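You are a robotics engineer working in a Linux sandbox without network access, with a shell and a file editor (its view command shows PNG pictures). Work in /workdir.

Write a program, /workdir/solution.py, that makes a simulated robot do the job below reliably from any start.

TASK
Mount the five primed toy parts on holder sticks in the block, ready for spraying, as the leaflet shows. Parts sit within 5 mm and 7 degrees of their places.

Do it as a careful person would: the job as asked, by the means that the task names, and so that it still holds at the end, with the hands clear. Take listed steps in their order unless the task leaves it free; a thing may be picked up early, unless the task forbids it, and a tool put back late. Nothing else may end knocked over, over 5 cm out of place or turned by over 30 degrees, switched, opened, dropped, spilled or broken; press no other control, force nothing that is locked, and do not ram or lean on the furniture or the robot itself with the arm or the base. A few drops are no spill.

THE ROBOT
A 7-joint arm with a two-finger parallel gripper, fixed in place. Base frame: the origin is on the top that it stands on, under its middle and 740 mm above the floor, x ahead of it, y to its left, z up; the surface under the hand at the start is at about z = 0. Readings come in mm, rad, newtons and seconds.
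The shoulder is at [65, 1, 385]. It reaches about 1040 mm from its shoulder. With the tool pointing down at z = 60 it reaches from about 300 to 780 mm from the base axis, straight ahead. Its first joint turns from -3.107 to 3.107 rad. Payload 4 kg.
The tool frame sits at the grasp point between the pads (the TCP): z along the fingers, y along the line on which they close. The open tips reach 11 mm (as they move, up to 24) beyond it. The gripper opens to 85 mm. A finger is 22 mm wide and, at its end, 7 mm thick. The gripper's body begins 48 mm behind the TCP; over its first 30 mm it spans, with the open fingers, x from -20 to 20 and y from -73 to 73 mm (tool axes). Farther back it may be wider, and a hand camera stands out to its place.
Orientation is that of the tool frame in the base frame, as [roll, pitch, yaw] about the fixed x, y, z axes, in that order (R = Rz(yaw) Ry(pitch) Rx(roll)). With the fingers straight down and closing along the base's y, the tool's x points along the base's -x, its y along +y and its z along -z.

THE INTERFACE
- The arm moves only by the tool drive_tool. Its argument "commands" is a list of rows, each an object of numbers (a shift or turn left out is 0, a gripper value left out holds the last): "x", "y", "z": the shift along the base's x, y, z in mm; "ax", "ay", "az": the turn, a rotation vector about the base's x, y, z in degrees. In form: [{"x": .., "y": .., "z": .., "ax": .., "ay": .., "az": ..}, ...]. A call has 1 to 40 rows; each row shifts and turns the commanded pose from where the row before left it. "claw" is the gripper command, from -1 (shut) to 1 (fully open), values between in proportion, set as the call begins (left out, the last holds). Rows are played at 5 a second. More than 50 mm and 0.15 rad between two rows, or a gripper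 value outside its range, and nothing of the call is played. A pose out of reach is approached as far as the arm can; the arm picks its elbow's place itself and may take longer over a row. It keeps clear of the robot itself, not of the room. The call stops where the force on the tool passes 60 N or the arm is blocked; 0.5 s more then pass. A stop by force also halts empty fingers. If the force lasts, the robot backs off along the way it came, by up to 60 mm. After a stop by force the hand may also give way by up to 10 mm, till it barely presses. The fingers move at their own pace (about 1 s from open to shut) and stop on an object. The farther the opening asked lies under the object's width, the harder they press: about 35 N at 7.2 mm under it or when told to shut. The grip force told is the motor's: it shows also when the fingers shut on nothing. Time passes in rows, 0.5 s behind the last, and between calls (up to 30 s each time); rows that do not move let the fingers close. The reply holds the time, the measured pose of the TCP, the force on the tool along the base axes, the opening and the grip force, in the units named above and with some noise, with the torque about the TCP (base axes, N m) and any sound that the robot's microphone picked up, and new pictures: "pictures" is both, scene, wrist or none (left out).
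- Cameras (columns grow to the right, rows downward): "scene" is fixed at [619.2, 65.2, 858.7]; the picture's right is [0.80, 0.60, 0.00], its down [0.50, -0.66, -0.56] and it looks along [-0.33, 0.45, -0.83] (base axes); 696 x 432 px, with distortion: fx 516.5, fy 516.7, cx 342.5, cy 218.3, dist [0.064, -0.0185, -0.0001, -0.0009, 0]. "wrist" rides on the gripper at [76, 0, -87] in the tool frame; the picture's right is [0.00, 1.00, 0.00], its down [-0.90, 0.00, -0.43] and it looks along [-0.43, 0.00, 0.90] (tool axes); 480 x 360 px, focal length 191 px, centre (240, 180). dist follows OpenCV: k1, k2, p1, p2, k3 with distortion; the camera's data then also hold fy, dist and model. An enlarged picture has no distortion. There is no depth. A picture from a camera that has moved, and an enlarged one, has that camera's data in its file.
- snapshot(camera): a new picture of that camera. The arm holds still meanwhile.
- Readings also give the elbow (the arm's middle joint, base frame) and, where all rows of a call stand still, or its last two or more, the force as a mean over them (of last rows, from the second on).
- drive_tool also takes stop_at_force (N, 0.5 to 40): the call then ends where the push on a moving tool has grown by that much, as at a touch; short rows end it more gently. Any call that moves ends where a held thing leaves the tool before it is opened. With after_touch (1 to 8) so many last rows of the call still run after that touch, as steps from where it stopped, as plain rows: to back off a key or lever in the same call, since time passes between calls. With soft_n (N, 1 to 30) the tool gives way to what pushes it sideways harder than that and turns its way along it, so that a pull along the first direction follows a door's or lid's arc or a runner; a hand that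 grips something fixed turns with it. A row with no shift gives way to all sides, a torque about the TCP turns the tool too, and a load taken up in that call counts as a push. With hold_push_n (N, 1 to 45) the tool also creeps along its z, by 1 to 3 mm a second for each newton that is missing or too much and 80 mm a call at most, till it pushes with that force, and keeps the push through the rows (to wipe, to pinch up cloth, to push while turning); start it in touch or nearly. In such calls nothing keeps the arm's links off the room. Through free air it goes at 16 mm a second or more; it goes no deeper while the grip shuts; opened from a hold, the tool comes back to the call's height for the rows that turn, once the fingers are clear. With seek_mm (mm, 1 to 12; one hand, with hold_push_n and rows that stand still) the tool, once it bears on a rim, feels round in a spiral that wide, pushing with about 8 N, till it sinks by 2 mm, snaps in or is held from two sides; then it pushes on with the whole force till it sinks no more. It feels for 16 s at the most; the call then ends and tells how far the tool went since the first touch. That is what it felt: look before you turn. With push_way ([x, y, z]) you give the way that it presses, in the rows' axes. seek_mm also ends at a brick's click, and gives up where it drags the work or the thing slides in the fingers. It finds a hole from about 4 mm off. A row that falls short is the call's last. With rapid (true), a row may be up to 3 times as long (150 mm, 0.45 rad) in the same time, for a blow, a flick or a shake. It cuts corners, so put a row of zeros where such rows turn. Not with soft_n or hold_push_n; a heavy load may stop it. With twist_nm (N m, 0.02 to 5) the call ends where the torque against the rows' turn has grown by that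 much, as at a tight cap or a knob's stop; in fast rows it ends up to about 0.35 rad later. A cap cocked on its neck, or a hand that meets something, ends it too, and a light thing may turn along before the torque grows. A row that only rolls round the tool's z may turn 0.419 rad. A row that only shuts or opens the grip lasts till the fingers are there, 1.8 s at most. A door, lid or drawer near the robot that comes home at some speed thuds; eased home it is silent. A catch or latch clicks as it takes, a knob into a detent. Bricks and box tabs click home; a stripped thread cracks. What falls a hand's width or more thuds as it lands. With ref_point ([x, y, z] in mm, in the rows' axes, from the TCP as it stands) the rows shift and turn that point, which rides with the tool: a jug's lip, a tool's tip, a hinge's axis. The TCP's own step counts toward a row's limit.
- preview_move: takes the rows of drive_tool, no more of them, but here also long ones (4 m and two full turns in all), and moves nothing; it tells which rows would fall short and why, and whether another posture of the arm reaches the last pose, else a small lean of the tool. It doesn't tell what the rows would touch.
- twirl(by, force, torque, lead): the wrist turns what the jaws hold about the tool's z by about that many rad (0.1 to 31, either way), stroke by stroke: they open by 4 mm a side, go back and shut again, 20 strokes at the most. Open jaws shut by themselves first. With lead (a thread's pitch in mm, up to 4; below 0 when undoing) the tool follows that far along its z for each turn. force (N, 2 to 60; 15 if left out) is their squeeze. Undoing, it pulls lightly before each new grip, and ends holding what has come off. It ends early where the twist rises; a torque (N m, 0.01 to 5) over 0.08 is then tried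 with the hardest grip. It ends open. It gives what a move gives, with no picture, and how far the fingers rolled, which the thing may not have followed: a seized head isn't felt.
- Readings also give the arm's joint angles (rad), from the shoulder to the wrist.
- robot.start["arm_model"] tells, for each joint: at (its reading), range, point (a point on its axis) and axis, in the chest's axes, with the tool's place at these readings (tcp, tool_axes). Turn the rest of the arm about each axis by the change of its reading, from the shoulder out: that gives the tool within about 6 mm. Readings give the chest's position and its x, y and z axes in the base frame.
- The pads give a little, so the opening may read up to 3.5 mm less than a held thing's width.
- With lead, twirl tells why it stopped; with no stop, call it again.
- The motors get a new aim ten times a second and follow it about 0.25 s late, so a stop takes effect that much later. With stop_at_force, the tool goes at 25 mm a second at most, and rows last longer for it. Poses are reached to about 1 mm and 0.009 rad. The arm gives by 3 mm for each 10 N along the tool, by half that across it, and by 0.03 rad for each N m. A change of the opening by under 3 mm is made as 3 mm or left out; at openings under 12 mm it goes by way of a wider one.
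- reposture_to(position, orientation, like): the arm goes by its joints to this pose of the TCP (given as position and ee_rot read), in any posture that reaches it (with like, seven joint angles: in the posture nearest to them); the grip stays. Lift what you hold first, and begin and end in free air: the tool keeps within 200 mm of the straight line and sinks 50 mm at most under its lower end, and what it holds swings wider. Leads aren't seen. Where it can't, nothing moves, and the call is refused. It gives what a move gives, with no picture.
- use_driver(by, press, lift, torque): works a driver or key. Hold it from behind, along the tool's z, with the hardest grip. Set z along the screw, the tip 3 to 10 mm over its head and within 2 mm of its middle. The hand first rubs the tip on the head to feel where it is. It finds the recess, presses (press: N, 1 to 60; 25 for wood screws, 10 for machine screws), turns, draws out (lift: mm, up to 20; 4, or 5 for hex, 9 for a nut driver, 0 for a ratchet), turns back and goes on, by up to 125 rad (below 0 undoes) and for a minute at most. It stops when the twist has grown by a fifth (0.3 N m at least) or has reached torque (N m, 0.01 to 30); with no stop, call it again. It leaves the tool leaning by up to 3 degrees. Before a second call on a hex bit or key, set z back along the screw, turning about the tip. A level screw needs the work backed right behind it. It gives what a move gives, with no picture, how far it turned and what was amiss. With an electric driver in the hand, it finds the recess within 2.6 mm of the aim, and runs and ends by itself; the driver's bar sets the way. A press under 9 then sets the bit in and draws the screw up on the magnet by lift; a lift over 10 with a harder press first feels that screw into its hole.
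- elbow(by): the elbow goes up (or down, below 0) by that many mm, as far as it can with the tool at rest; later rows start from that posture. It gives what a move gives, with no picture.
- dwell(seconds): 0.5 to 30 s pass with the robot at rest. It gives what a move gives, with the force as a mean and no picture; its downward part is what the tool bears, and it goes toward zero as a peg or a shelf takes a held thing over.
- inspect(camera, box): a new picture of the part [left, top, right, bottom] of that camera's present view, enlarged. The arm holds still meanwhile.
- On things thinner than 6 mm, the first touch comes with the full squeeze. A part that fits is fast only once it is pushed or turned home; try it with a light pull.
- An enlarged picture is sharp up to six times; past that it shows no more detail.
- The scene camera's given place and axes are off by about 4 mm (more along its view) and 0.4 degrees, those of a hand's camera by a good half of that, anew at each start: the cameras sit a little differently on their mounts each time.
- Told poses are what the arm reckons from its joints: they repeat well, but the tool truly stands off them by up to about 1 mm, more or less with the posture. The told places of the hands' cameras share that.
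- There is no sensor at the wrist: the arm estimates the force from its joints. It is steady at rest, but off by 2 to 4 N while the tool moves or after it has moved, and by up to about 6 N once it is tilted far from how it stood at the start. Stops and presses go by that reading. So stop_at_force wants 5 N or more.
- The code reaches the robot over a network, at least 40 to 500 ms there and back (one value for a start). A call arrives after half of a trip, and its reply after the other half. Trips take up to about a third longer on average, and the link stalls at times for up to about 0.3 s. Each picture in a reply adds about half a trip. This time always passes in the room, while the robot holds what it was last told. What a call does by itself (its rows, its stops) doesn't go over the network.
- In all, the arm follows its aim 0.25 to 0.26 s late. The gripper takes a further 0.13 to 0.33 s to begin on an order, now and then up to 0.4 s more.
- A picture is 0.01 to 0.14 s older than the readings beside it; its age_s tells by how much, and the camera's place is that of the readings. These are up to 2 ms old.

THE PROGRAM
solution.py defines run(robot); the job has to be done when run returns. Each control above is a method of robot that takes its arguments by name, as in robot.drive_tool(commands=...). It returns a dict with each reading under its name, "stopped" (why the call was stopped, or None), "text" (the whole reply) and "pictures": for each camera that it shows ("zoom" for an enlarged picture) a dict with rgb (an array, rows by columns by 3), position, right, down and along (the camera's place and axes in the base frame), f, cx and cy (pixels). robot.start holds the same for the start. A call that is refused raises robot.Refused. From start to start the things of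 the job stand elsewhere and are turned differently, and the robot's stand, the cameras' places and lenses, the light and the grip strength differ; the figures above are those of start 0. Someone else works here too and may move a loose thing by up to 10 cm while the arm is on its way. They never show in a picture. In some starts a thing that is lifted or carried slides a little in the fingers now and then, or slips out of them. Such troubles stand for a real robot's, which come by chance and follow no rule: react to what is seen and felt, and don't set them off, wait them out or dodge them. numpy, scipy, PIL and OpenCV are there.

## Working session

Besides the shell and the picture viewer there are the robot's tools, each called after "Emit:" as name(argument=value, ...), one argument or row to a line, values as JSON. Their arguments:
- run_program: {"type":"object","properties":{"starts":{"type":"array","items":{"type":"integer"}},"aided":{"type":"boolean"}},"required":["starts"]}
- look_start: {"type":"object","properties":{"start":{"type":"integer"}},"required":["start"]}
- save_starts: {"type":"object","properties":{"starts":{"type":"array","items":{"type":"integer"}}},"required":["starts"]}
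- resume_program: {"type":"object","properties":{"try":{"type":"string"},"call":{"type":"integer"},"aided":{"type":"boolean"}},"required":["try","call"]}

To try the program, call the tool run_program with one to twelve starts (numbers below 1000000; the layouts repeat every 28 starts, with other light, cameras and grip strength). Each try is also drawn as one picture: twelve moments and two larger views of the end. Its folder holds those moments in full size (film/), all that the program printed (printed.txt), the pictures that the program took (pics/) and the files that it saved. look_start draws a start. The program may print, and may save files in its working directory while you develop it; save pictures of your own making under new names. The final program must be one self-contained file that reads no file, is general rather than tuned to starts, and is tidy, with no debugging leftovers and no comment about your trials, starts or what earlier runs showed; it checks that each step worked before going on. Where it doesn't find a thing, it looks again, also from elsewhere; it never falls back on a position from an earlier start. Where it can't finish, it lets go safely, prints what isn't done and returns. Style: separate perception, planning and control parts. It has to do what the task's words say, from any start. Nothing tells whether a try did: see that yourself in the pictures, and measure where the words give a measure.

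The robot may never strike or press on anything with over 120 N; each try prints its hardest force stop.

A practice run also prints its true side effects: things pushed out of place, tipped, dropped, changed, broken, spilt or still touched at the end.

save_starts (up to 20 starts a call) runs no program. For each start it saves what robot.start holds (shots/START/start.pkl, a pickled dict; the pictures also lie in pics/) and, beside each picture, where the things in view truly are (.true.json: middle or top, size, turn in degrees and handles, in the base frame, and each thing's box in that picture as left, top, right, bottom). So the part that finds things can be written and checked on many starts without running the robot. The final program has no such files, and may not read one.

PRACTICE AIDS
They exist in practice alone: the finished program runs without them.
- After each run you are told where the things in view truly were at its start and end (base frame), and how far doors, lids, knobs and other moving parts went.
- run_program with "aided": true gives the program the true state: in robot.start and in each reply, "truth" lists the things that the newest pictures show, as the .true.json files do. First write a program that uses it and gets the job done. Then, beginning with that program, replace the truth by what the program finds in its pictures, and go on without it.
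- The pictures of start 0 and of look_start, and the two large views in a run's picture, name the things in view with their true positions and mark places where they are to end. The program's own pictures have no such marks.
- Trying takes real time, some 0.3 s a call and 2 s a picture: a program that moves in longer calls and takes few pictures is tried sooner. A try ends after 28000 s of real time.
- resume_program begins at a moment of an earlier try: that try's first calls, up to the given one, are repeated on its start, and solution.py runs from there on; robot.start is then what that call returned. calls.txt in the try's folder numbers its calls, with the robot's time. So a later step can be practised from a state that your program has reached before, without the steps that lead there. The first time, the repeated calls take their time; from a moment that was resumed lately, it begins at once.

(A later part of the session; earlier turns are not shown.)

```bash
cd /workdir; ls; wc -l src/*.py; ls runs | tail -20
```

```text
__pycache__
build.py
cam.py
collect.py
dev.py
ed.py
exp1.py
mont.py
my
pics
prof.py
runs
shots
sol.py
solution.py
src
start0
t1.py
t2.py
t3.py
t4.py
t5.py
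toff.py
viz.py
wrapper.py
xkin.py
xlib.py
  297 src/1_model.py
  511 src/2_perception.py
  398 src/3_planning.py
   91 src/4_control.py
  414 src/5_job.py
 1711 total
014_start26
014_start3
015_start12
015_start27
015_start6
015_start8
016_start27
016_start6
017_start16
018_start16
019_start16
020_start16
021_start15
021_start27
021_start3
021_start8
022_start34
022_start36
022_start40
022_start43
```

```bash
cd /workdir; cat src/1_model.py
```

```text
"""Mounts five primed toy parts on holder sticks in the block, in the leaflet's order.

The parts of this file: geometry (what the things look like), perception (where they are), planning (how the arm
gets there), control (moving it) and the job itself. Lengths are in mm, poses are 4 x 4 matrices in the base frame.
"""
from collections import Counter
from dataclasses import dataclass, field
from functools import lru_cache
from itertools import product

import cv2
import numpy as np
from scipy.sparse.csgraph import dijkstra
from scipy.spatial import KDTree
from scipy.spatial.transform import Rotation

# ======================================================================================================================
# Geometry
# ======================================================================================================================

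UP = np.array([0.0, 0.0, 1.0])


def unit(v):
    return v / np.maximum(np.linalg.norm(v, axis=-1, keepdims=True), 1e-9)


def dot(a, b):
    return np.einsum("...i,...i->...", a, b)


def turn(vector):
    """Rotation matrices of rotation vectors."""
    vector = np.array(vector, float)
    return Rotation.from_rotvec(vector.reshape(-1, 3)).as_matrix().reshape(vector.shape[:-1] + (3, 3))


def yawed(angle):
    return turn(np.multiply.outer(angle, UP))


def pitched(angle):
    return turn(np.multiply.outer(angle, [0.0, 1.0, 0.0]))


def aligning(a, b):
    """The smallest rotation that takes direction a to direction b."""
    axis = np.cross(a, b) + 1e-7 * np.cross(a, [0.6, 0.8, 0.0])
    return turn(unit(axis) * np.arccos(np.clip(dot(a, b), -1, 1))[..., None])


def degrees_between(a, b):
    return np.degrees(np.arccos(np.clip(dot(a, b), -1, 1)))


def pose_of(place=(0, 0, 0), rotation=np.eye(3)):
    place, rotation = np.asarray(place, float), np.asarray(rotation, float)
    pose = np.zeros(np.broadcast_shapes(place.shape[:-1], rotation.shape[:-2]) + (4, 4))
    pose[..., :3, :3], pose[..., :3, 3], pose[..., 3, 3] = rotation, place, 1
    return pose


def place_of(pose):
    return pose[..., :3, 3]


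def axis_of(pose):
    return pose[..., :3, 2]


def yaw_of(pose):
    return np.arctan2(pose[1, 0], pose[0, 0])


def shifted(pose, by):
    return pose_of(place_of(pose) + by, pose[..., :3, :3])


def inverse(pose):
    back = np.swapaxes(pose[..., :3, :3], -1, -2)
    return pose_of(-np.einsum("...ij,...j->...i", back, place_of(pose)), back)


def carried(pose, points):
    """Points (n, 3) of a frame in the frame's parent, for one pose or a stack of them."""
    return np.asarray(points) @ np.swapaxes(pose[..., :3, :3], -1, -2) + place_of(pose)[..., None, :]


def pose_error(pose, target):
    """The shift and the rotation vector that lead from one pose to another."""
    return place_of(target) - place_of(pose), Rotation.from_matrix(target[:3, :3] @ pose[:3, :3].T).as_rotvec()


@dataclass
class Box:
    frame: np.ndarray
    low: tuple
    high: tuple

    def moved(self, pose):
        return Box(pose @ self.frame, self.low, self.high)

    def grown(self, by):
        return Box(self.frame, np.subtract(self.low, by), np.add(self.high, by))

    def distance(self, points):
        """Signed distance of points from the box."""
        local = (points - place_of(self.frame)) @ self.frame[:3, :3]
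        beyond = np.maximum(self.low - local, local - self.high)
        return np.linalg.norm(np.maximum(beyond, 0), axis=-1) + np.minimum(beyond.max(-1), 0)

    def entry(self, origin, rays):
        """How far along each ray the box begins; infinite where the ray misses it."""
        start = (origin - place_of(self.frame)) @ self.frame[:3, :3]
        rays = rays @ self.frame[:3, :3] + 1e-9
        a, b = (self.low - start) / rays, (self.high - start) / rays
        near, far = np.minimum(a, b).max(-1), np.maximum(a, b).min(-1)
        return np.where((near < far) & (near > 0), near, np.inf)

    def rim_points(self, pitch):
        """Points along the twelve edges."""
        ticks = [np.linspace(a, b, int((b - a) / pitch) + 2) for a, b in zip(self.low, self.high)]
        points = np.array(list(product(*ticks)))
        on_faces = (np.isclose(points, self.low) | np.isclose(points, self.high)).sum(1)
        return carried(self.frame, points[on_faces >= 2])


def box(x, y, z, frame=np.eye(4)):
    return Box(frame, *np.array([sorted(x), sorted(y), sorted(z)], float).T)


class Lathe:
    """A turned thing. Its frame lies in the middle of its foot, with z along its axis."""

    def __init__(self, name, profile, marks, waist, balls, lying_tilt):
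        self.name = name
        self.profile = np.array(profile, float)  # (radius, height), from the foot to the top
        self.marks = marks  # circles that show on an end face: (radius, height, the way the face looks)
        self.waist = waist  # the height at which it is gripped or rests when it lies
        self.balls = np.array(balls, float)  # (height, radius) of balls that cover it
        self.lying_tilt = np.radians(lying_tilt)
        self.length = self.profile[-1, 1]
        self.width = 2 * self.radius_at(waist)

    def radius_at(self, height):
        return np.interp(height, self.profile[:, 1], self.profile[:, 0], left=0, right=0)

    def depth_under(self, axis):
        """How far the thing reaches below its frame when its axis points that way."""
        rise = axis[..., 2:]
        return (self.profile[:, 0] * np.sqrt(np.maximum(1 - rise ** 2, 0)) - self.profile[:, 1] * rise).max(-1)


def holder_stick(name, length):
    rod = length - 20
    profile = [(2.3, 0), (4, 2), (4, rod), (9, rod), (9, rod + 3), (7, rod + 3), (7, rod + 15), (4.7, length)]
    balls = [(h, 4.3) for h in np.arange(3, rod, 4)] + [(rod + 2, 9.2), (rod + 8, 7.5), (rod + 14, 7.5)]
    return Lathe(name, profile, [(4.7, length, 1)], rod - 25, balls, 90 - np.degrees(5 / rod))


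LONG = holder_stick("long stick", 120)
SHORT = holder_stick("short stick", 82)
HEAD = Lathe(
    "head",
    [(12.5, 0), (15.0, 1.3), (17.2, 3), (19.1, 5), (20.3, 7), (21.2, 9), (21.9, 11), (22.3, 13), (22.5, 16), (21.8, 19),
     (20.5, 22), (19.0, 25), (17.0, 28), (14.3, 31), (11.8, 33), (9.4, 35), (7.2, 37), (4.6, 40), (2.1, 44)],
    [(7.3, 0, -1), (2.1, 44, 1)], 16, [(18, 22.5), (36, 9)], 112)
BODY = Lathe(
    "body",
    [(13.0, 0), (15.8, 1.7), (18.0, 4), (19.4, 7), (20.0, 10), (20.4, 14), (20.45, 18), (19.85, 22), (18.8, 26),
     (17.5, 30), (15.8, 34), (13.3, 38), (10.5, 41), (7.3, 43), (5.9, 44), (5.9, 45), (7.5, 48), (7.5, 49)],
    [(7.3, 0, -1), (7.5, 49, 1)], 17, [(16, 20.5), (28, 18), (44, 9)], 105)
BALL = Lathe("ball", [(21.5 * np.sin(a), 21.5 - 21.5 * np.cos(a)) for a in np.linspace(0.1, 3.04, 14)], [], 21.5, [], 0)
STICKS, PARTS = (LONG, SHORT), (HEAD, BODY)
KIT = {LONG: 3, SHORT: 2, BODY: 2, HEAD: 3}  # how many of each, in the leaflet's order
HOLDER = {LONG: LONG, SHORT: SHORT, HEAD: LONG, BODY: SHORT}
CORK_LENGTH = 17


class Slab:
    """A thing with flat faces, given by a box in its frame, and the holes in the box's top."""
    waist = 0.0

    def __init__(self, name, solid, holes=(), top_only=False):
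        self.name, self.solid, self.holes, self.top_only = name, solid, np.array(holes, float), top_only


BOARD_TOP = 12.0
SADDLES = [(x, y + side, 7.5) for y, stick in zip((-96, -48, 0, 48, 96), (LONG, SHORT, LONG, SHORT, LONG))
           for x in (-160.5, -124.5 - stick.length) for side in (-6, 6)]  # on the board, as balls
SADDLE_RADIUS = 5.5
HOLE_RADIUS, HOLE_DEPTH = 4.4, 25.0
HOLES = {LONG: [(-70, 22, 0), (0, 22, 0), (70, 22, 0)], SHORT: [(-35, -22, 0), (35, -22, 0)]}
BOARD = Slab("board", box((-340, 340), (-145, 145), (-BOARD_TOP, 0)))
BLOCK = Slab("block", box((-105, 105), (-45, 45), (-40, 0)), HOLES[LONG] + HOLES[SHORT])
BLOCK_TOP = BOARD_TOP + 40
LEAFLET = Slab("leaflet", box((-210, 210), (0, 297), (-110, 0), pose_of((0, 0, 4), turn([np.radians(60), 0, 0]))),
               top_only=True)
WALL = box((580, 2000), (-2000, 2000), (-100, 2000))  # in the board's frame: no room is counted on past the far end
TABLE = box((-3000, 3000), (-3000, 3000), (-100, 0))
UNDER_PART_HEIGHT = box((-3000, 3000), (-3000, 3000), (-100, 60))
UNDER_LEAFLET_HEIGHT = box((-3000, 3000), (-3000, 3000), (-100, 270))
STAND = [box((-100, 130), (-130, 230), (0, 108)), box((-120, -25), (125, 225), (0, 1200))]
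ARM_BASE = box((8, 112), (-52, 52), (0, 450))


@dataclass(eq=False)
class Thing:
    kind: object
    pose: np.ndarray
    match: float = 0.0  # how well the pictures bear out its outline
    shown: float = 0.0  # how many whole views of it they add up to

    @property
    def middle(self):
        return place_of(self.pose) + axis_of(self.pose) * self.kind.waist

    @property
    def evidence(self):
        return self.shown * (self.match - 0.2)

    @property
    def solid(self):
        return self.kind.solid.moved(self.pose)

    def balls(self):
        return np.c_[place_of(self.pose) + np.outer(self.kind.balls[:, 0], axis_of(self.pose)), self.kind.balls[:, 1]]


def balls_of(things):
    return np.vstack([np.zeros((0, 4))] + [thing.balls() for thing in things])


def overlaps(thing, others):
    """Whether much of a thing lies where others are."""
    own, rest = thing.balls()[:, None], balls_of(others)
    gaps = np.linalg.norm(own[..., :3] - rest[:, :3], axis=-1) / (own[..., 3] + rest[:, 3])
    return (gaps < (1.1 if thing.kind in STICKS else 0.6)).any(1).mean() > 0.45


@dataclass
class World:
    """What is known of the workplace. The board's x points from its rack to its far end, once the rack is known."""
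    board: Thing
    leaflet: Thing = None
    block: Thing = None
    rack_known: bool = False
    loose: list = field(default_factory=list)
    mounted: dict = field(default_factory=dict)  # (kind, number of the hole) -> thing

    @property
    def things(self):
        return self.loose + list(self.mounted.values())

    def seat(self, kind, hole):
        """Where the foot of a thing belongs."""
        stick = HOLDER[kind]
        rise = 0 if kind is stick else stick.length - CORK_LENGTH
        return carried(self.block.pose, HOLES[stick])[hole] + UP * (rise - HOLE_DEPTH)

    def free_holes(self, kind):
        """The holes that are ready for a thing of that kind, the farthest from the robot first."""
        holes = [hole for hole in range(KIT[kind])
                 if (kind, hole) not in self.mounted and (kind in STICKS or (HOLDER[kind], hole) in self.mounted)]
        return sorted(holes, key=lambda hole: -np.linalg.norm(self.seat(kind, hole)[:2]))

    def floor_at(self, points):
        """The height of the board under or close by points, else that of the table."""
        return np.where(self.board.solid.distance(points * [1, 1, 0] + UP * BOARD_TOP / 2) < 7, BOARD_TOP, 0.0)


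def finger_reach(opening):
    """How far the finger tips stand beyond the TCP."""
    return np.interp(opening, [0, 25, 40, 55, 70, 85], [24.5, 24.3, 23.0, 20.5, 16.5, 11.0])


def hand_boxes(opening, closing_to=None):
    """The fingers and the rest of the hand as boxes in the tool frame."""
    inner, tip = opening / 2, finger_reach(opening)
    end = tip if closing_to is None else finger_reach(closing_to)
    widest = max(66, inner + 31)
    fingers, rest = [], [
        box((-20, 20), (-42, 42), (-100, -48)), box((-38, 38), (-38, 38), (-310, -98)),
        box((-56, -30), (-25, 25), (-121, -84)), box((30, 76), (-50, 50), (-170, -138))]
    for side in (-1, 1):
        fingers += [box((-11, 11), (side * inner, side * (inner + 7)), (tip - 38, end)),
                    box((-11, 11), (side * (inner + 7), side * (inner + 14)), (tip - 38, end - 6))]
        rest += [box((-14, 14), (side * inner, side * (inner + 31)), (tip - 58, tip - 38)),
                 box((-20, 20), (side * 8, side * (inner + 12)), (-80, tip - 58)),
                 box((-14, 14), (side * 20, side * (widest + inner + 31) / 2), (-50, tip - 58)),
                 box((-14, 14), (side * 20, side * widest), (-95, -50))]
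    return fingers, rest


HAND_CAMERA_BOX = box((30, 97), (-14, 14), (-126, -84))
HAND_CAMERA = pose_of((76, 0, -87), np.array([[0, 1, 0], [-0.9026, 0, -0.4305], [-0.4305, 0, 0.9026]]).T)
SIGHT_PAST_FINGERS = HAND_CAMERA @ pose_of(rotation=turn([np.radians(13), 0, 0]))
```

```bash
cd /workdir; cat src/2_perception.py
```

```text
# ======================================================================================================================
# Perception
# ======================================================================================================================

@dataclass(eq=False)
class Camera:
    name: str
    pose: np.ndarray = field(default_factory=lambda: np.eye(4))  # its true pose in the frame of the told one


class Lens:
    """A camera's projection at one moment, and the solids that may hide things from it."""

    def __init__(self, picture, camera, blinds=()):
        self.camera, self.blinds, self.range_map = camera, list(blinds), None
        self.told = pose_of(picture["position"], np.array([picture[k] for k in ("right", "down", "along")]).T)
        self.focal = np.array([picture["f"], picture.get("fy", picture["f"])])
        self.centre = np.array([picture["cx"], picture["cy"]]) - 0.5
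        self.bend = picture.get("dist", (0, 0))[:2]
        self.size = np.array(picture["rgb"].shape[1::-1])

    @property
    def pose(self):
        return self.told @ self.camera.pose

    @property
    def eye(self):
        return place_of(self.pose)

    def project(self, points):
        local = (points - self.eye) @ self.pose[:3, :3]
        flat = np.clip(local[..., :2] / np.maximum(local[..., 2:], 1), -2, 2)
        square = np.minimum(dot(flat, flat), 1)[..., None]
        return flat * (1 + square * (self.bend[0] + square * self.bend[1])) * self.focal + self.centre

    def pixel_size(self, points):
        return np.maximum((points - self.eye) @ axis_of(self.pose), 1) / self.focal[0]

    def frames(self, pixels, margin=2):
        x, y = np.moveaxis(pixels, -1, 0)
        return (x > margin) & (y > margin) & (x < self.size[0] - 1 - margin) & (y < self.size[1] - 1 - margin)

    def add_blinds(self, boxes):
        self.blinds, self.range_map = self.blinds + boxes, None

    def free_range(self, rays):
        return np.min([np.full(rays.shape[:-1], 1e4)] + [blind.entry(self.eye, rays) for blind in self.blinds], 0)

    def sees(self, points, balls=()):
        """Whether points are in the picture, and hidden neither by the blinds nor by the balls."""
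        pixels, distance = self.project(points), np.sqrt(dot(points - self.eye, points - self.eye))
        if distance.size > 2000:
            if self.range_map is None:
                flat = (np.moveaxis(np.mgrid[2:self.size[0]:4, 2:self.size[1]:4], 0, -1) - self.centre) / self.focal
                self.range_map = self.free_range(unit(np.insert(flat, 2, 1, -1) @ self.pose[:3, :3].T))
            cells = np.clip(pixels.astype(int) // 4, 0, np.subtract(self.range_map.shape, 1))
            return self.frames(pixels) & (self.range_map[cells[..., 0], cells[..., 1]] > distance - 5)
        rays = (points - self.eye) / distance[..., None]
        seen = self.frames(pixels) & (self.free_range(rays) > distance - 1)
        if len(balls):
            offsets = balls[:, :3] - self.eye
            along = rays @ offsets.T
            inside = balls[:, 3] ** 2 - dot(offsets, offsets) + along ** 2
            seen &= ~((inside > 0) & (along > 0) & (along - np.sqrt(abs(inside)) < distance[..., None])).any(-1)
        return seen


class View(Lens):
    """A picture, as brightness and two hues whose steps don't depend on the exposure."""
    OPPONENTS = np.array([[0.2, 0.3, 0.1], [1.5, -1.5, 0], [0.5, 0.5, -1]], np.float32).T

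    def __init__(self, picture, camera, blinds=()):
        super().__init__(picture, camera, blinds)
        self.colour = np.log(picture["rgb"].astype(np.float32) + 25) @ self.OPPONENTS
        self.smooth = cv2.GaussianBlur(self.colour, (0, 0), 0.8)
        self.edge_maps = {}

    @staticmethod
    def sample(image, pixels):
        flat = pixels.reshape(-1, 2).astype(np.float32)
        rows = np.resize(flat, (len(flat) // 1024 + 1, 1024, 2))
        values = cv2.remap(image, rows, None, cv2.INTER_LINEAR, borderMode=cv2.BORDER_REPLICATE)
        return values.reshape(-1, image.shape[2])[:len(flat)].reshape(pixels.shape[:-1] + image.shape[2:])

    def colour_at(self, points):
        return self.sample(self.smooth, self.project(points))

    def edge_map(self, blur):
        """The edges' directions as doubled angles, spread by about that many pixels; faint edges count less."""
        step = int(np.clip(np.round(2 * np.log2(blur)), 0, 8))
        if step not in self.edge_maps:
            blur = 2 ** (step / 2)
            smooth = cv2.GaussianBlur(self.colour, (0, 0), 0.7 + 0.2 * blur)
            gx, gy = (cv2.Sobel(smooth, -1, *order, scale=1 / 8) for order in ((1, 0), (0, 1)))
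            tensor = np.dstack([dot(gx, gx) - dot(gy, gy), 2 * dot(gx, gy), dot(gx, gx) + dot(gy, gy)])
            tensor = cv2.GaussianBlur(tensor, (0, 0), blur)
            self.edge_maps[step] = tensor[..., :2] / (tensor[..., 2:] + 4e-4 / blur)
        return self.edge_maps[step]

    def agreement(self, points, tangents, slack):
        """From -1 to 1: whether the picture has an edge of that direction within some mm of each point."""
        pixels = self.project(points)
        x, y = np.moveaxis(unit(np.cross(points - self.eye, tangents) @ self.pose[:3, :2]), -1, 0)
        edges = self.sample(self.edge_map(slack / np.median(self.pixel_size(points.reshape(-1, 3)[::17]))), pixels)
        return edges[..., 0] * (x * x - y * y) + edges[..., 1] * 2 * x * y

    def across(self, points, tangents):
        return unit(np.cross(points - self.eye, tangents))

    def edge_offsets(self, points, tangents, reach):
        """How far across its tangent the likeliest edge lies from each point, and how clear that edge is (0 to 1)."""
        pixel, normals = self.pixel_size(points)[:, None], self.across(points, tangents)
        reach = np.maximum(reach, 2.0 * pixel)
        steps = np.linspace(-1, 1, 2 * int(min(np.median(reach / pixel), 30) * 1.5) + 5) * (reach + pixel)
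        lines = points[:, None] + normals[:, None] * steps[..., None]
        colours = np.mean([self.colour_at(lines + (tangents * pixel * side)[:, None]) for side in (-1.2, 0, 1.2)], 0)
        pitch = steps[:, 1:2] - steps[:, :1]
        slope = np.linalg.norm(np.gradient(colours, axis=1), axis=-1) * pixel / pitch
        before, here, after = slope[:, :-2], slope[:, 1:-1], slope[:, 2:]
        peaks = np.where((here >= before) & (here > after), here, 0)
        best = np.arange(len(points)), (np.sqrt(peaks) * np.exp(-(steps[:, 1:-1] / reach) ** 2)).argmax(1)
        between = 0.5 * (after - before)[best] / np.maximum((2 * here - before - after)[best], 1e-9)
        return steps[:, 1:-1][best] + np.clip(between, -1, 1) * pitch[:, 0], peaks[best] ** 2 / (peaks[best] ** 2 + 6e-4)


def circle(radius, centre, count):
    """Points and tangents of a level circle."""
    angle = np.arange(count) * 2 * np.pi / count
    spokes = np.c_[np.cos(angle), np.sin(angle), 0 * angle]
    return spokes * radius + centre, np.cross(UP, spokes)


@lru_cache(maxsize=None)
def lathe_surface(kind):
    """A net of points and normals over a turned thing. Sharp corners get a fan of normals."""
    corners = np.vstack([[0, 0], kind.profile, [0, kind.length]])
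    sides = np.diff(corners, axis=0)
    slopes = np.arctan2(-sides[:, 0], sides[:, 1])
    bends = np.r_[0, np.diff(slopes), 0]
    rounded = np.where(abs(bends) < np.radians(25), bends / 2, 0)
    rows = []
    for i, side in enumerate(sides):
        begin, end = slopes[i] - rounded[i], slopes[i] + rounded[i + 1]
        rows += [[*corners[i] + side * t, begin + (end - begin) * t]
                 for t in np.linspace(0, 1, int(np.linalg.norm(side) / 3) + 2)]
    radius, height, slope = np.array(rows).T[:, :, None, None]
    spokes = circle(1, 0, 24)[0]
    return radius * spokes + height * UP, np.cos(slope) * spokes + np.sin(slope) * UP


def lathe_outline(kind, eye):
    """Points and tangents of a turned thing's silhouette and marks, seen from a place in its frame."""
    points, normals = lathe_surface(kind)
    net = np.concatenate([points, normals, dot(normals, eye - points)[..., None]], -1)
    found = []
    for a, b in ((net[:-1], net[1:]), (net, np.roll(net, 1, 1))):
        turning = a[..., 6] * b[..., 6] < 0
        a, b = a[turning], b[turning]
        found.append(a + (b - a) * a[:, 6:] / (a[:, 6:] - b[:, 6:]))
    found = np.vstack(found)
    edges = [(found[:, :3], unit(np.cross(found[:, 3:6], found[:, :3] - eye)))]
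    edges += [circle(r, h * UP, 12) for r, h, way in kind.marks if way * unit(eye - h * UP)[2] > 0.25]
    points, tangents = map(np.vstack, zip(*edges))
    towards = points[:, None] + unit(eye - points)[:, None] * np.geomspace(1, kind.length, 24)[:, None]
    hidden = np.hypot(towards[..., 0], towards[..., 1]) < kind.radius_at(towards[..., 2]) - 0.4
    points, tangents = points[~hidden.any(1)], tangents[~hidden.any(1)]
    spaced = np.unique(np.round(unit(points - eye) * np.linalg.norm(eye) / 1.5), axis=0, return_index=True)[1]
    return points[spaced], tangents[spaced]


def slab_outline(kind, eye):
    """Points and tangents of a slab's edges and holes, seen from a place in its frame."""
    solid = kind.solid
    ends, eye = np.array([solid.low, solid.high]), carried(inverse(solid.frame), [eye])[0]
    facing = np.array([eye < ends[0], eye > ends[1]])
    edges = [circle(HOLE_RADIUS, hole, 10) for hole in kind.holes]
    for (along, a, b), i, j in product(((0, 1, 2), (1, 0, 2), (2, 0, 1)), (0, 1), (0, 1)):
        if (b == 2 and j == 1) if kind.top_only else (facing[i, a] or facing[j, b]):
            count = int((ends[1, along] - ends[0, along]) ** 0.7 / 3) + 1
            points = np.zeros((count, 3))
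            points[:, along] = np.linspace(*ends[:, along], 2 * count + 1)[1::2]
            points[:, a], points[:, b] = ends[i, a], ends[j, b]
            edges.append((points, np.tile(np.eye(3)[along], (count, 1))))
    points, tangents = map(np.vstack, zip(*edges))
    return carried(solid.frame, points), tangents @ solid.frame[:3, :3].T


def outline(kind, pose, lens):
    """Points and tangents of the edges that a thing in that pose shows to a camera."""
    trace = lathe_outline if isinstance(kind, Lathe) else slab_outline
    points, tangents = trace(kind, carried(inverse(pose), [lens.eye])[0])
    return carried(pose, points), tangents @ pose[:3, :3].T


def seen_outline(thing, lens, others=()):
    """The part of a thing's outline that isn't hidden, also by other things, and its share of the whole."""
    points, tangents = outline(thing.kind, thing.pose, lens)
    seen = lens.sees(points, balls_of(t for t in others if t is not thing))
    return points[seen], tangents[seen], seen.mean()


def match_of(thing, views, others=(), slack=0.6):
    """How well the pictures bear out a thing's outline (up to 1), and how many whole views of it they add up to."""
    total = shown = 0.0
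    for view in views:
        points, tangents, share = seen_outline(thing, view, others)
        if share:
            offset, _ = view.edge_offsets(points, tangents, 2 * slack)
            nearness = np.exp(-(offset / np.hypot(slack, 0.7 * view.pixel_size(points))) ** 2)
            total, shown = total + share * (view.agreement(points, tangents, slack) * nearness).mean(), shown + share
    return total / max(shown, 0.2), shown


def sweep(kind, poses, shifts, views, slack, keep=1):
    """The best matches among all the poses, each shifted in all the ways."""
    total, shown = np.zeros((2, len(poses), len(shifts)))
    for view, (i, pose) in product(views, enumerate(poses)):
        framed = np.flatnonzero(view.frames(view.project(Thing(kind, pose).middle + shifts), margin=-150))
        if len(framed):
            points, tangents = outline(kind, pose, view)
            points = points + shifts[framed, None]
            seen = view.sees(points)
            total[i, framed] += (view.agreement(points, tangents, slack) * seen).mean(1)
            shown[i, framed] += seen.mean(1)
    scores = total / (shown + 0.5)
    best = np.unravel_index(np.argsort(-scores, axis=None)[:keep], scores.shape)
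    return [Thing(kind, shifted(poses[i], shifts[j]), scores[i, j]) for i, j in zip(*best)]


def grid(reach, pitch, heights=(0,)):
    """Level shifts within a square."""
    x, y = (np.arange(-(r // pitch), r // pitch + 1) * pitch for r in np.broadcast_to(reach, 2))
    return np.array(list(product(x, y, heights)), float)


@dataclass
class Play:
    """How far a fit may plausibly shift (mm) and turn (degrees) a thing or a camera, along and about given axes."""
    shift: tuple
    rotation: tuple
    axes: np.ndarray = field(default_factory=lambda: np.eye(3))

    @property
    def basis(self):
        return np.kron(np.eye(2), self.axes) * np.r_[self.shift, np.radians(self.rotation)]


ON_THE_LEVEL = Play((15, 15, 0), (0, 0, 10))
FIXED = Play((0, 0, 0), (0, 0, 0))
SCENE_CAMERA_PLAY = Play((4, 4, 6), (0.4, 0.4, 0.4))
HAND_CAMERA_PLAY = Play((2.5, 2.5, 3.5), (0.3, 0.3, 0.3))


def fit(plays, views, reaches, others=()):
    """Moves things and cameras, each within its play, till the things' outlines lie on the pictures' edges."""
    bodies = list(plays)
    things = [b for b in bodies if isinstance(b, Thing)]
    spent = np.zeros(6 * len(bodies))
    for reach in reaches:
        slopes, offsets, weights = [], [], []
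        for view, thing in product(views, things):
            points, tangents, share = seen_outline(thing, view, others)
            if not share:
                continue
            normals = view.across(points, tangents)
            offset, clarity = view.edge_offsets(points, tangents, reach)
            slope = np.zeros((len(points), len(bodies), 6))
            slope[:, bodies.index(thing)] = np.c_[normals, np.cross(points - thing.middle, normals)] @ plays[thing].basis
            if view.camera in plays:
                twist = np.c_[normals, np.cross(points - view.eye, normals)] @ np.kron(np.eye(2), view.pose[:3, :3])
                slope[:, bodies.index(view.camera)] = -twist @ plays[view.camera].basis
            noise = np.hypot(0.25 + 0.25 * reach, 0.5 * view.pixel_size(points))
            slopes.append(slope.reshape(len(points), -1) / noise[:, None])
            offsets.append(offset / noise)
            weights.append(clarity * min(1, 30 / len(points)))
        if not slopes:
            break
        slopes, offsets, weights = map(np.concatenate, (slopes, offsets, weights))
        step = np.zeros_like(spent)
        for width in (4, 2, 1.2, 0.8):
            weighted = slopes.T * (weights / (1 + ((offsets - slopes @ step) / width) ** 2) ** 2)
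            step = np.linalg.solve(weighted @ slopes + np.eye(len(step)), weighted @ offsets - spent)
        spent += step
        for body, move in zip(bodies, step.reshape(-1, 6)):
            shift, rotation = np.split(plays[body].basis @ move, 2)
            if isinstance(body, Camera):
                body.pose = body.pose @ pose_of(shift, turn(rotation))
            else:
                body.pose = pose_of(body.middle + shift, turn(rotation)) @ shifted(body.pose, -body.middle)
    for thing in things:
        thing.match, thing.shown = match_of(thing, views, others)


def best_fit(guesses, views, reaches, play=ON_THE_LEVEL, others=()):
    for guess in guesses:
        fit({guess: play}, views, reaches, others)
    return max(guesses, key=lambda thing: thing.match)


def all_round(pitch, span=360):
    return yawed(np.radians(np.arange(0, span, pitch)))


def spaced(things, gap):
    """The best matches that keep a gap between them."""
    kept = []
    for thing in sorted(things, key=lambda t: -t.match):
        if all(np.linalg.norm(thing.middle - other.middle) > gap for other in kept):
            kept.append(thing)
    return kept


def free_play(thing, shift, degrees):
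    """The play of a turned thing that may shift and tilt in any way."""
    return Play((shift,) * 3, (degrees, degrees, 0), thing.pose[:3, :3])


def find_board(views):
    guesses = sweep(BOARD, pose_of(UP * BOARD_TOP, all_round(4, 180)), grid(900, 25), views, 12, keep=6)
    return best_fit(guesses, views, (25, 15, 8, 4, 2), Play((15, 15, 3), (0.3, 0.3, 10)))


def tints(spots, views, board):
    """How the colour at each spot differs from the board's, in each view; not a number where it is hidden."""
    wood, steps = carried(board.pose, grid((320, 130), 20)), []
    for view in views:
        seen = view.sees(wood)
        step = view.colour_at(spots) - np.median(view.colour_at(wood[seen] if seen.any() else wood), 0)
        steps.append(np.where(view.sees(spots)[..., None] & (seen.sum() > 20), step, np.nan))
    return np.array(steps)


def find_block(views, board, former=None):
    """The block is redder than the board. It is taken to have turned by less than a right angle since it was seen."""
    places = carried(board.pose, grid((380, 200), 8, [BLOCK_TOP - BOARD_TOP]))
    redness = tints(places[:, None] + grid(24, 12), views, board)[..., 1]
    red_share = (redness > 0.09).sum((0, 2)) / (np.isfinite(redness).sum((0, 2)) + 5)
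    turns = all_round(6)
    if former:
        turns = turns[turns[:, :, 0] @ former.pose[:3, 0] > 0]
    guesses = spaced(sweep(BLOCK, pose_of(rotation=turns), places[np.argsort(-red_share)[:400]], views, 4, keep=30), 15)[:3]
    if not former:
        guesses += [Thing(BLOCK, guess.pose @ pose_of(rotation=yawed(np.pi))) for guess in guesses]
    return best_fit(guesses, views, (12, 8, 4, 2, 1))


def find_leaflet(views, board):
    """The leaflet is a sheet that faces the first view, paler than the board and not darker."""
    def merits(things):
        face = carried(LEAFLET.solid.frame, grid((200, 140), 40) + [0, 148, 0])
        steps = tints(carried(np.array([t.pose for t in things]), face), views, board)
        paper = ((steps[..., 0] > -0.08) & (steps[..., 2] < -0.2)).sum((0, 2))
        return paper / (np.isfinite(steps[..., 0]).sum((0, 2)) + 10) + [t.match for t in things]

    turns = all_round(4)
    turns = turns[turns[:, :, 1] @ unit((board.middle - views[0].eye) * [1, 1, 0]) > 0.1]
    guesses = sweep(LEAFLET, pose_of(board.middle * [1, 1, 0], turns), grid(510, 15), views, 8, keep=200)
    guesses = [guesses[i] for i in np.argsort(-merits(guesses))[:10]]
    best_fit(guesses, views, (15, 10, 6, 4, 2), Play((15, 15, 3), (1, 1, 10)))
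    return guesses[merits(guesses).argmax()]


def round_spots(views, world):
    """Places on the board and the table round it that hold a pale ball of a part's size."""
    spots = []
    for tile in carried(world.board.pose, grid((480, 160), 160)):
        places = tile + grid(80, 5) @ world.board.pose[:3, :3].T
        places[:, 2] = world.floor_at(places) - 3
        spots += sweep(BALL, [pose_of(tile)], places - tile, views, 2.5, keep=40)
    others = list(world.mounted.values())
    spots = [s for s in spaced(spots, 30)[:12] if s.match > 0.25 and world.block.solid.distance(s.middle) > 10]
    for spot in spots:
        fit({spot: Play((5, 5, 5), (0, 0, 0))}, views, (5, 3), others)
    return [s.middle for s in spots if whiteness(s.middle, views, world.board) is not None]


def whiteness(middle, views, board):
    """Above zero for the bodies' warm white, below it for the heads' grey, None for other colours."""
    steps = tints(middle + grid(6, 6) + UP * 5, views, board).reshape(-1, 3)
    steps = steps[steps[:, 2] < -0.18]
    if len(steps) < 5:
        return None
    brightness, _, yellow = np.median(steps, 0)
    return float(np.clip(brightness - 0.06 + 3 * (yellow + 0.365), -0.1, 0.1))


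def socket_darkness(part, views):
    """From -1 to 1: whether a part's socket, where it faces a camera, looks darker than the foot round it."""
    spots, votes = carried(part.pose, np.vstack([[0, 0, 0], circle(10.5, 0, 6)[0]])), []
    for view in views:
        if dot(unit(spots[0] - view.eye), axis_of(part.pose)) > 0.3 and view.sees(spots).all():
            brightness = view.colour_at(spots)[:, 0]
            votes.append(np.clip((np.median(brightness[1:]) - brightness[0]) / 0.1 - 1, -1, 1))
    return np.mean(votes) if votes else 0.0


def identify_part(middle, views, world, kinds=PARTS, white=0.0, others=()):
    """The kind and the pose that best explain a ball at a place: upright unless the pictures say otherwise."""
    tilts = np.concatenate([all_round(20) @ pitched(np.radians(tilt)) for tilt in (35, 70, 100, 125)])
    options = []
    for kind in kinds:
        colour = white if kind is BODY else -white
        upright = sweep(kind, [pose_of(middle * [1, 1, 0] + UP * world.floor_at(middle))], grid(6, 2), views, 1.5)[0]
        fit({upright: Play((5, 5, 0.7), (0, 0, 0))}, views, (4, 2, 1), others)
        options.append((upright.match + colour + 0.06, upright))
        if upright.match < 0.7:
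            poses = pose_of(middle - tilts[:, :, 2] * (kind.waist + 1), tilts)
            guesses = sweep(kind, poses, grid(2.5, 2.5, (-2.5, 0, 2.5)), views, 1.5, keep=40)
            guesses = {axis_of(g.pose).tobytes(): g for g in reversed(guesses)}.values()
            for guess in sorted(guesses, key=lambda g: -g.match - 0.1 * socket_darkness(g, views))[:3]:
                fit({guess: free_play(guess, 5, 20)}, views, (5, 3, 2, 1), others)
                if degrees_between(axis_of(guess.pose), UP) > 12:
                    options.append((guess.match + colour + 0.1 * socket_darkness(guess, views), guess))
    return max(options, key=lambda option: option[0])[1]


def cork_spots(views, world):
    """Places on the board and the table round it that are redder than the board, as a cork is."""
    spots = carried(world.board.pose, grid((560, 240), 3))
    spots[:, 2] = world.floor_at(spots) + 11
    spots = spots[world.block.solid.distance(spots) > 5]
    redness = np.clip(tints(spots, views, world.board)[..., 1], 0, 0.3)
    redness = np.nansum(redness, 0) / (np.isfinite(redness).sum(0) + 0.3)
    spots, redness, found = spots[redness > 0.08], redness[redness > 0.08], []
    while len(spots) and len(found) < 10:
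        best = max(KDTree(spots).query_ball_point(spots, 8), key=lambda near: redness[near].sum())
        if redness[best].sum() < 1.2:
            break
        found.append(np.average(spots[best], 0, redness[best]))
        far = np.linalg.norm(spots - found[-1], axis=1) > 18
        spots, redness = spots[far], redness[far]
    return found


def on_axis(thing, heights):
    return carried(thing.pose, np.outer(heights, UP))


def rod_contrast(stick, heights, views):
    """The colour of a stick's rod at some heights, less the colour beside it."""
    points, steps = on_axis(stick, heights), [np.zeros(3)]
    for view in views:
        aside = 8 * view.across(points, axis_of(stick.pose))
        step = view.colour_at(points) - (view.colour_at(points + aside) + view.colour_at(points - aside)) / 2
        steps += list(step[view.sees(points)])
    return np.median(steps, 0)


def is_stick_coloured(stick, views, board):
    """Whether a stick's cork is redder than the board, and its rod isn't."""
    cork, rod = (tints(on_axis(stick, stick.kind.length - depths), views, board)[..., 1]
                 for depths in (np.arange(4, 15, 2), np.arange(34, 64, 3)))
    return 2 * (cork > 0.1).sum() > (cork <= 0.1).sum() and (rod < 0.07).sum() > (rod >= 0.07).sum()


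def identify_stick(cork, views, others=()):
    """The kind and the pose that best explain a lying stick with its cork at a place."""
    def lying(kind, rotations):
        return pose_of(cork - rotations[:, :, 2] * (kind.length - 11), rotations)

    rough = sweep(SHORT, lying(SHORT, all_round(5) @ pitched(np.pi / 2)), grid(3, 3), views, 2.5)[0]
    turns = np.concatenate([yawed(np.radians([-3, 0, 3])) @ rough.pose[:3, :3] @ pitched(dip) for dip in (0, -0.06)])
    long, short = (sweep(kind, lying(kind, turns), grid(4, 2, (-2, 0, 2)), views, 1.2)[0] for kind in (LONG, SHORT))
    play, reaches, surplus = free_play(short, 4, 3), (3, 2, 1.5, 1), LONG.length - SHORT.length
    fit({short: play}, views, reaches, others)
    long = best_fit([long, Thing(LONG, short.pose @ pose_of(-UP * surplus))], views, reaches, play, others)
    end, rest = (rod_contrast(long, np.arange(4, 32, 3) + begin, views) for begin in (0, surplus + 16))
    goes_on = np.clip(end @ rest / (rest @ rest + 1e-6), 0, 1)
    return long if goes_on - 0.5 + 2 * (long.match / max(short.match, 0.1) - 0.88) > 0 else short


def follow(thing, views, others=()):
    """A thing found again within a few mm of where it was."""
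    guesses = [Thing(thing.kind, thing.pose), sweep(thing.kind, [thing.pose], grid(6, 2), views, 1.2)[0]]
    best_fit(guesses, views, (3, 2, 1, 0.7), free_play(thing, 2, 1.5), [t for t in others if t is not thing])
    return max(guesses, key=lambda guess: guess.evidence)


def held_play(tool, scale=1.0):
    """A held thing slides between the pads and turns about the closing line, and hardly otherwise."""
    return Play((2 * scale, 0.8, 2 * scale), (1, 2 * scale, 1), tool[:3, :3])


def find_held(thing, tool, views):
    """A held thing found again. It counts as having slid or turned only if that explains the pictures much better."""
    kind, axis, closing = thing.kind, axis_of(thing.pose), tool[:3, 1]
    plane = np.array([axis, unit(np.cross(closing, axis)), closing])
    pivot = place_of(thing.pose) + axis * dot(place_of(tool) + axis_of(tool) * 10 - place_of(thing.pose), axis)
    best = best_fit([Thing(kind, thing.pose)], views, (3, 2, 1, 0.7), held_play(tool))
    to_beat = best.evidence + 0.06
    for angles, across in (([0], 0 if kind in STICKS else 6), (np.arange(-48, 49, 6), 9)):
        poses = pose_of(pivot, turn(np.outer(np.radians(angles), closing))) @ shifted(thing.pose, -pivot)
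        for guess in sweep(kind, poses, grid((66 if kind in STICKS else 12, across), 3) @ plane, views, 1.5, keep=3):
            fit({guess: held_play(tool, 2)}, views, (4, 2, 1, 0.7))
            if guess.evidence > to_beat and is_borne_out(guess, views, 0.25):
                best, to_beat = guess, guess.evidence
        if is_borne_out(best, views, 0.4):
            break
    return best


def is_borne_out(thing, views, least, others=()):
    """Whether some view shows a fair part of a thing, and every such view matches it."""
    matches = [match for match, shown in (match_of(thing, [view], others) for view in views) if shown >= 0.1]
    return bool(matches) and min(matches) > least


def has_gone(thing, views, others):
    """Whether a camera looks at a thing's place and none sees it there."""
    looks = [match_of(thing, [view], others, slack=1.5) for view in views]
    return any(shown > 0.75 for _, shown in looks) and not any(match > 0.25 for match, _ in looks)
```

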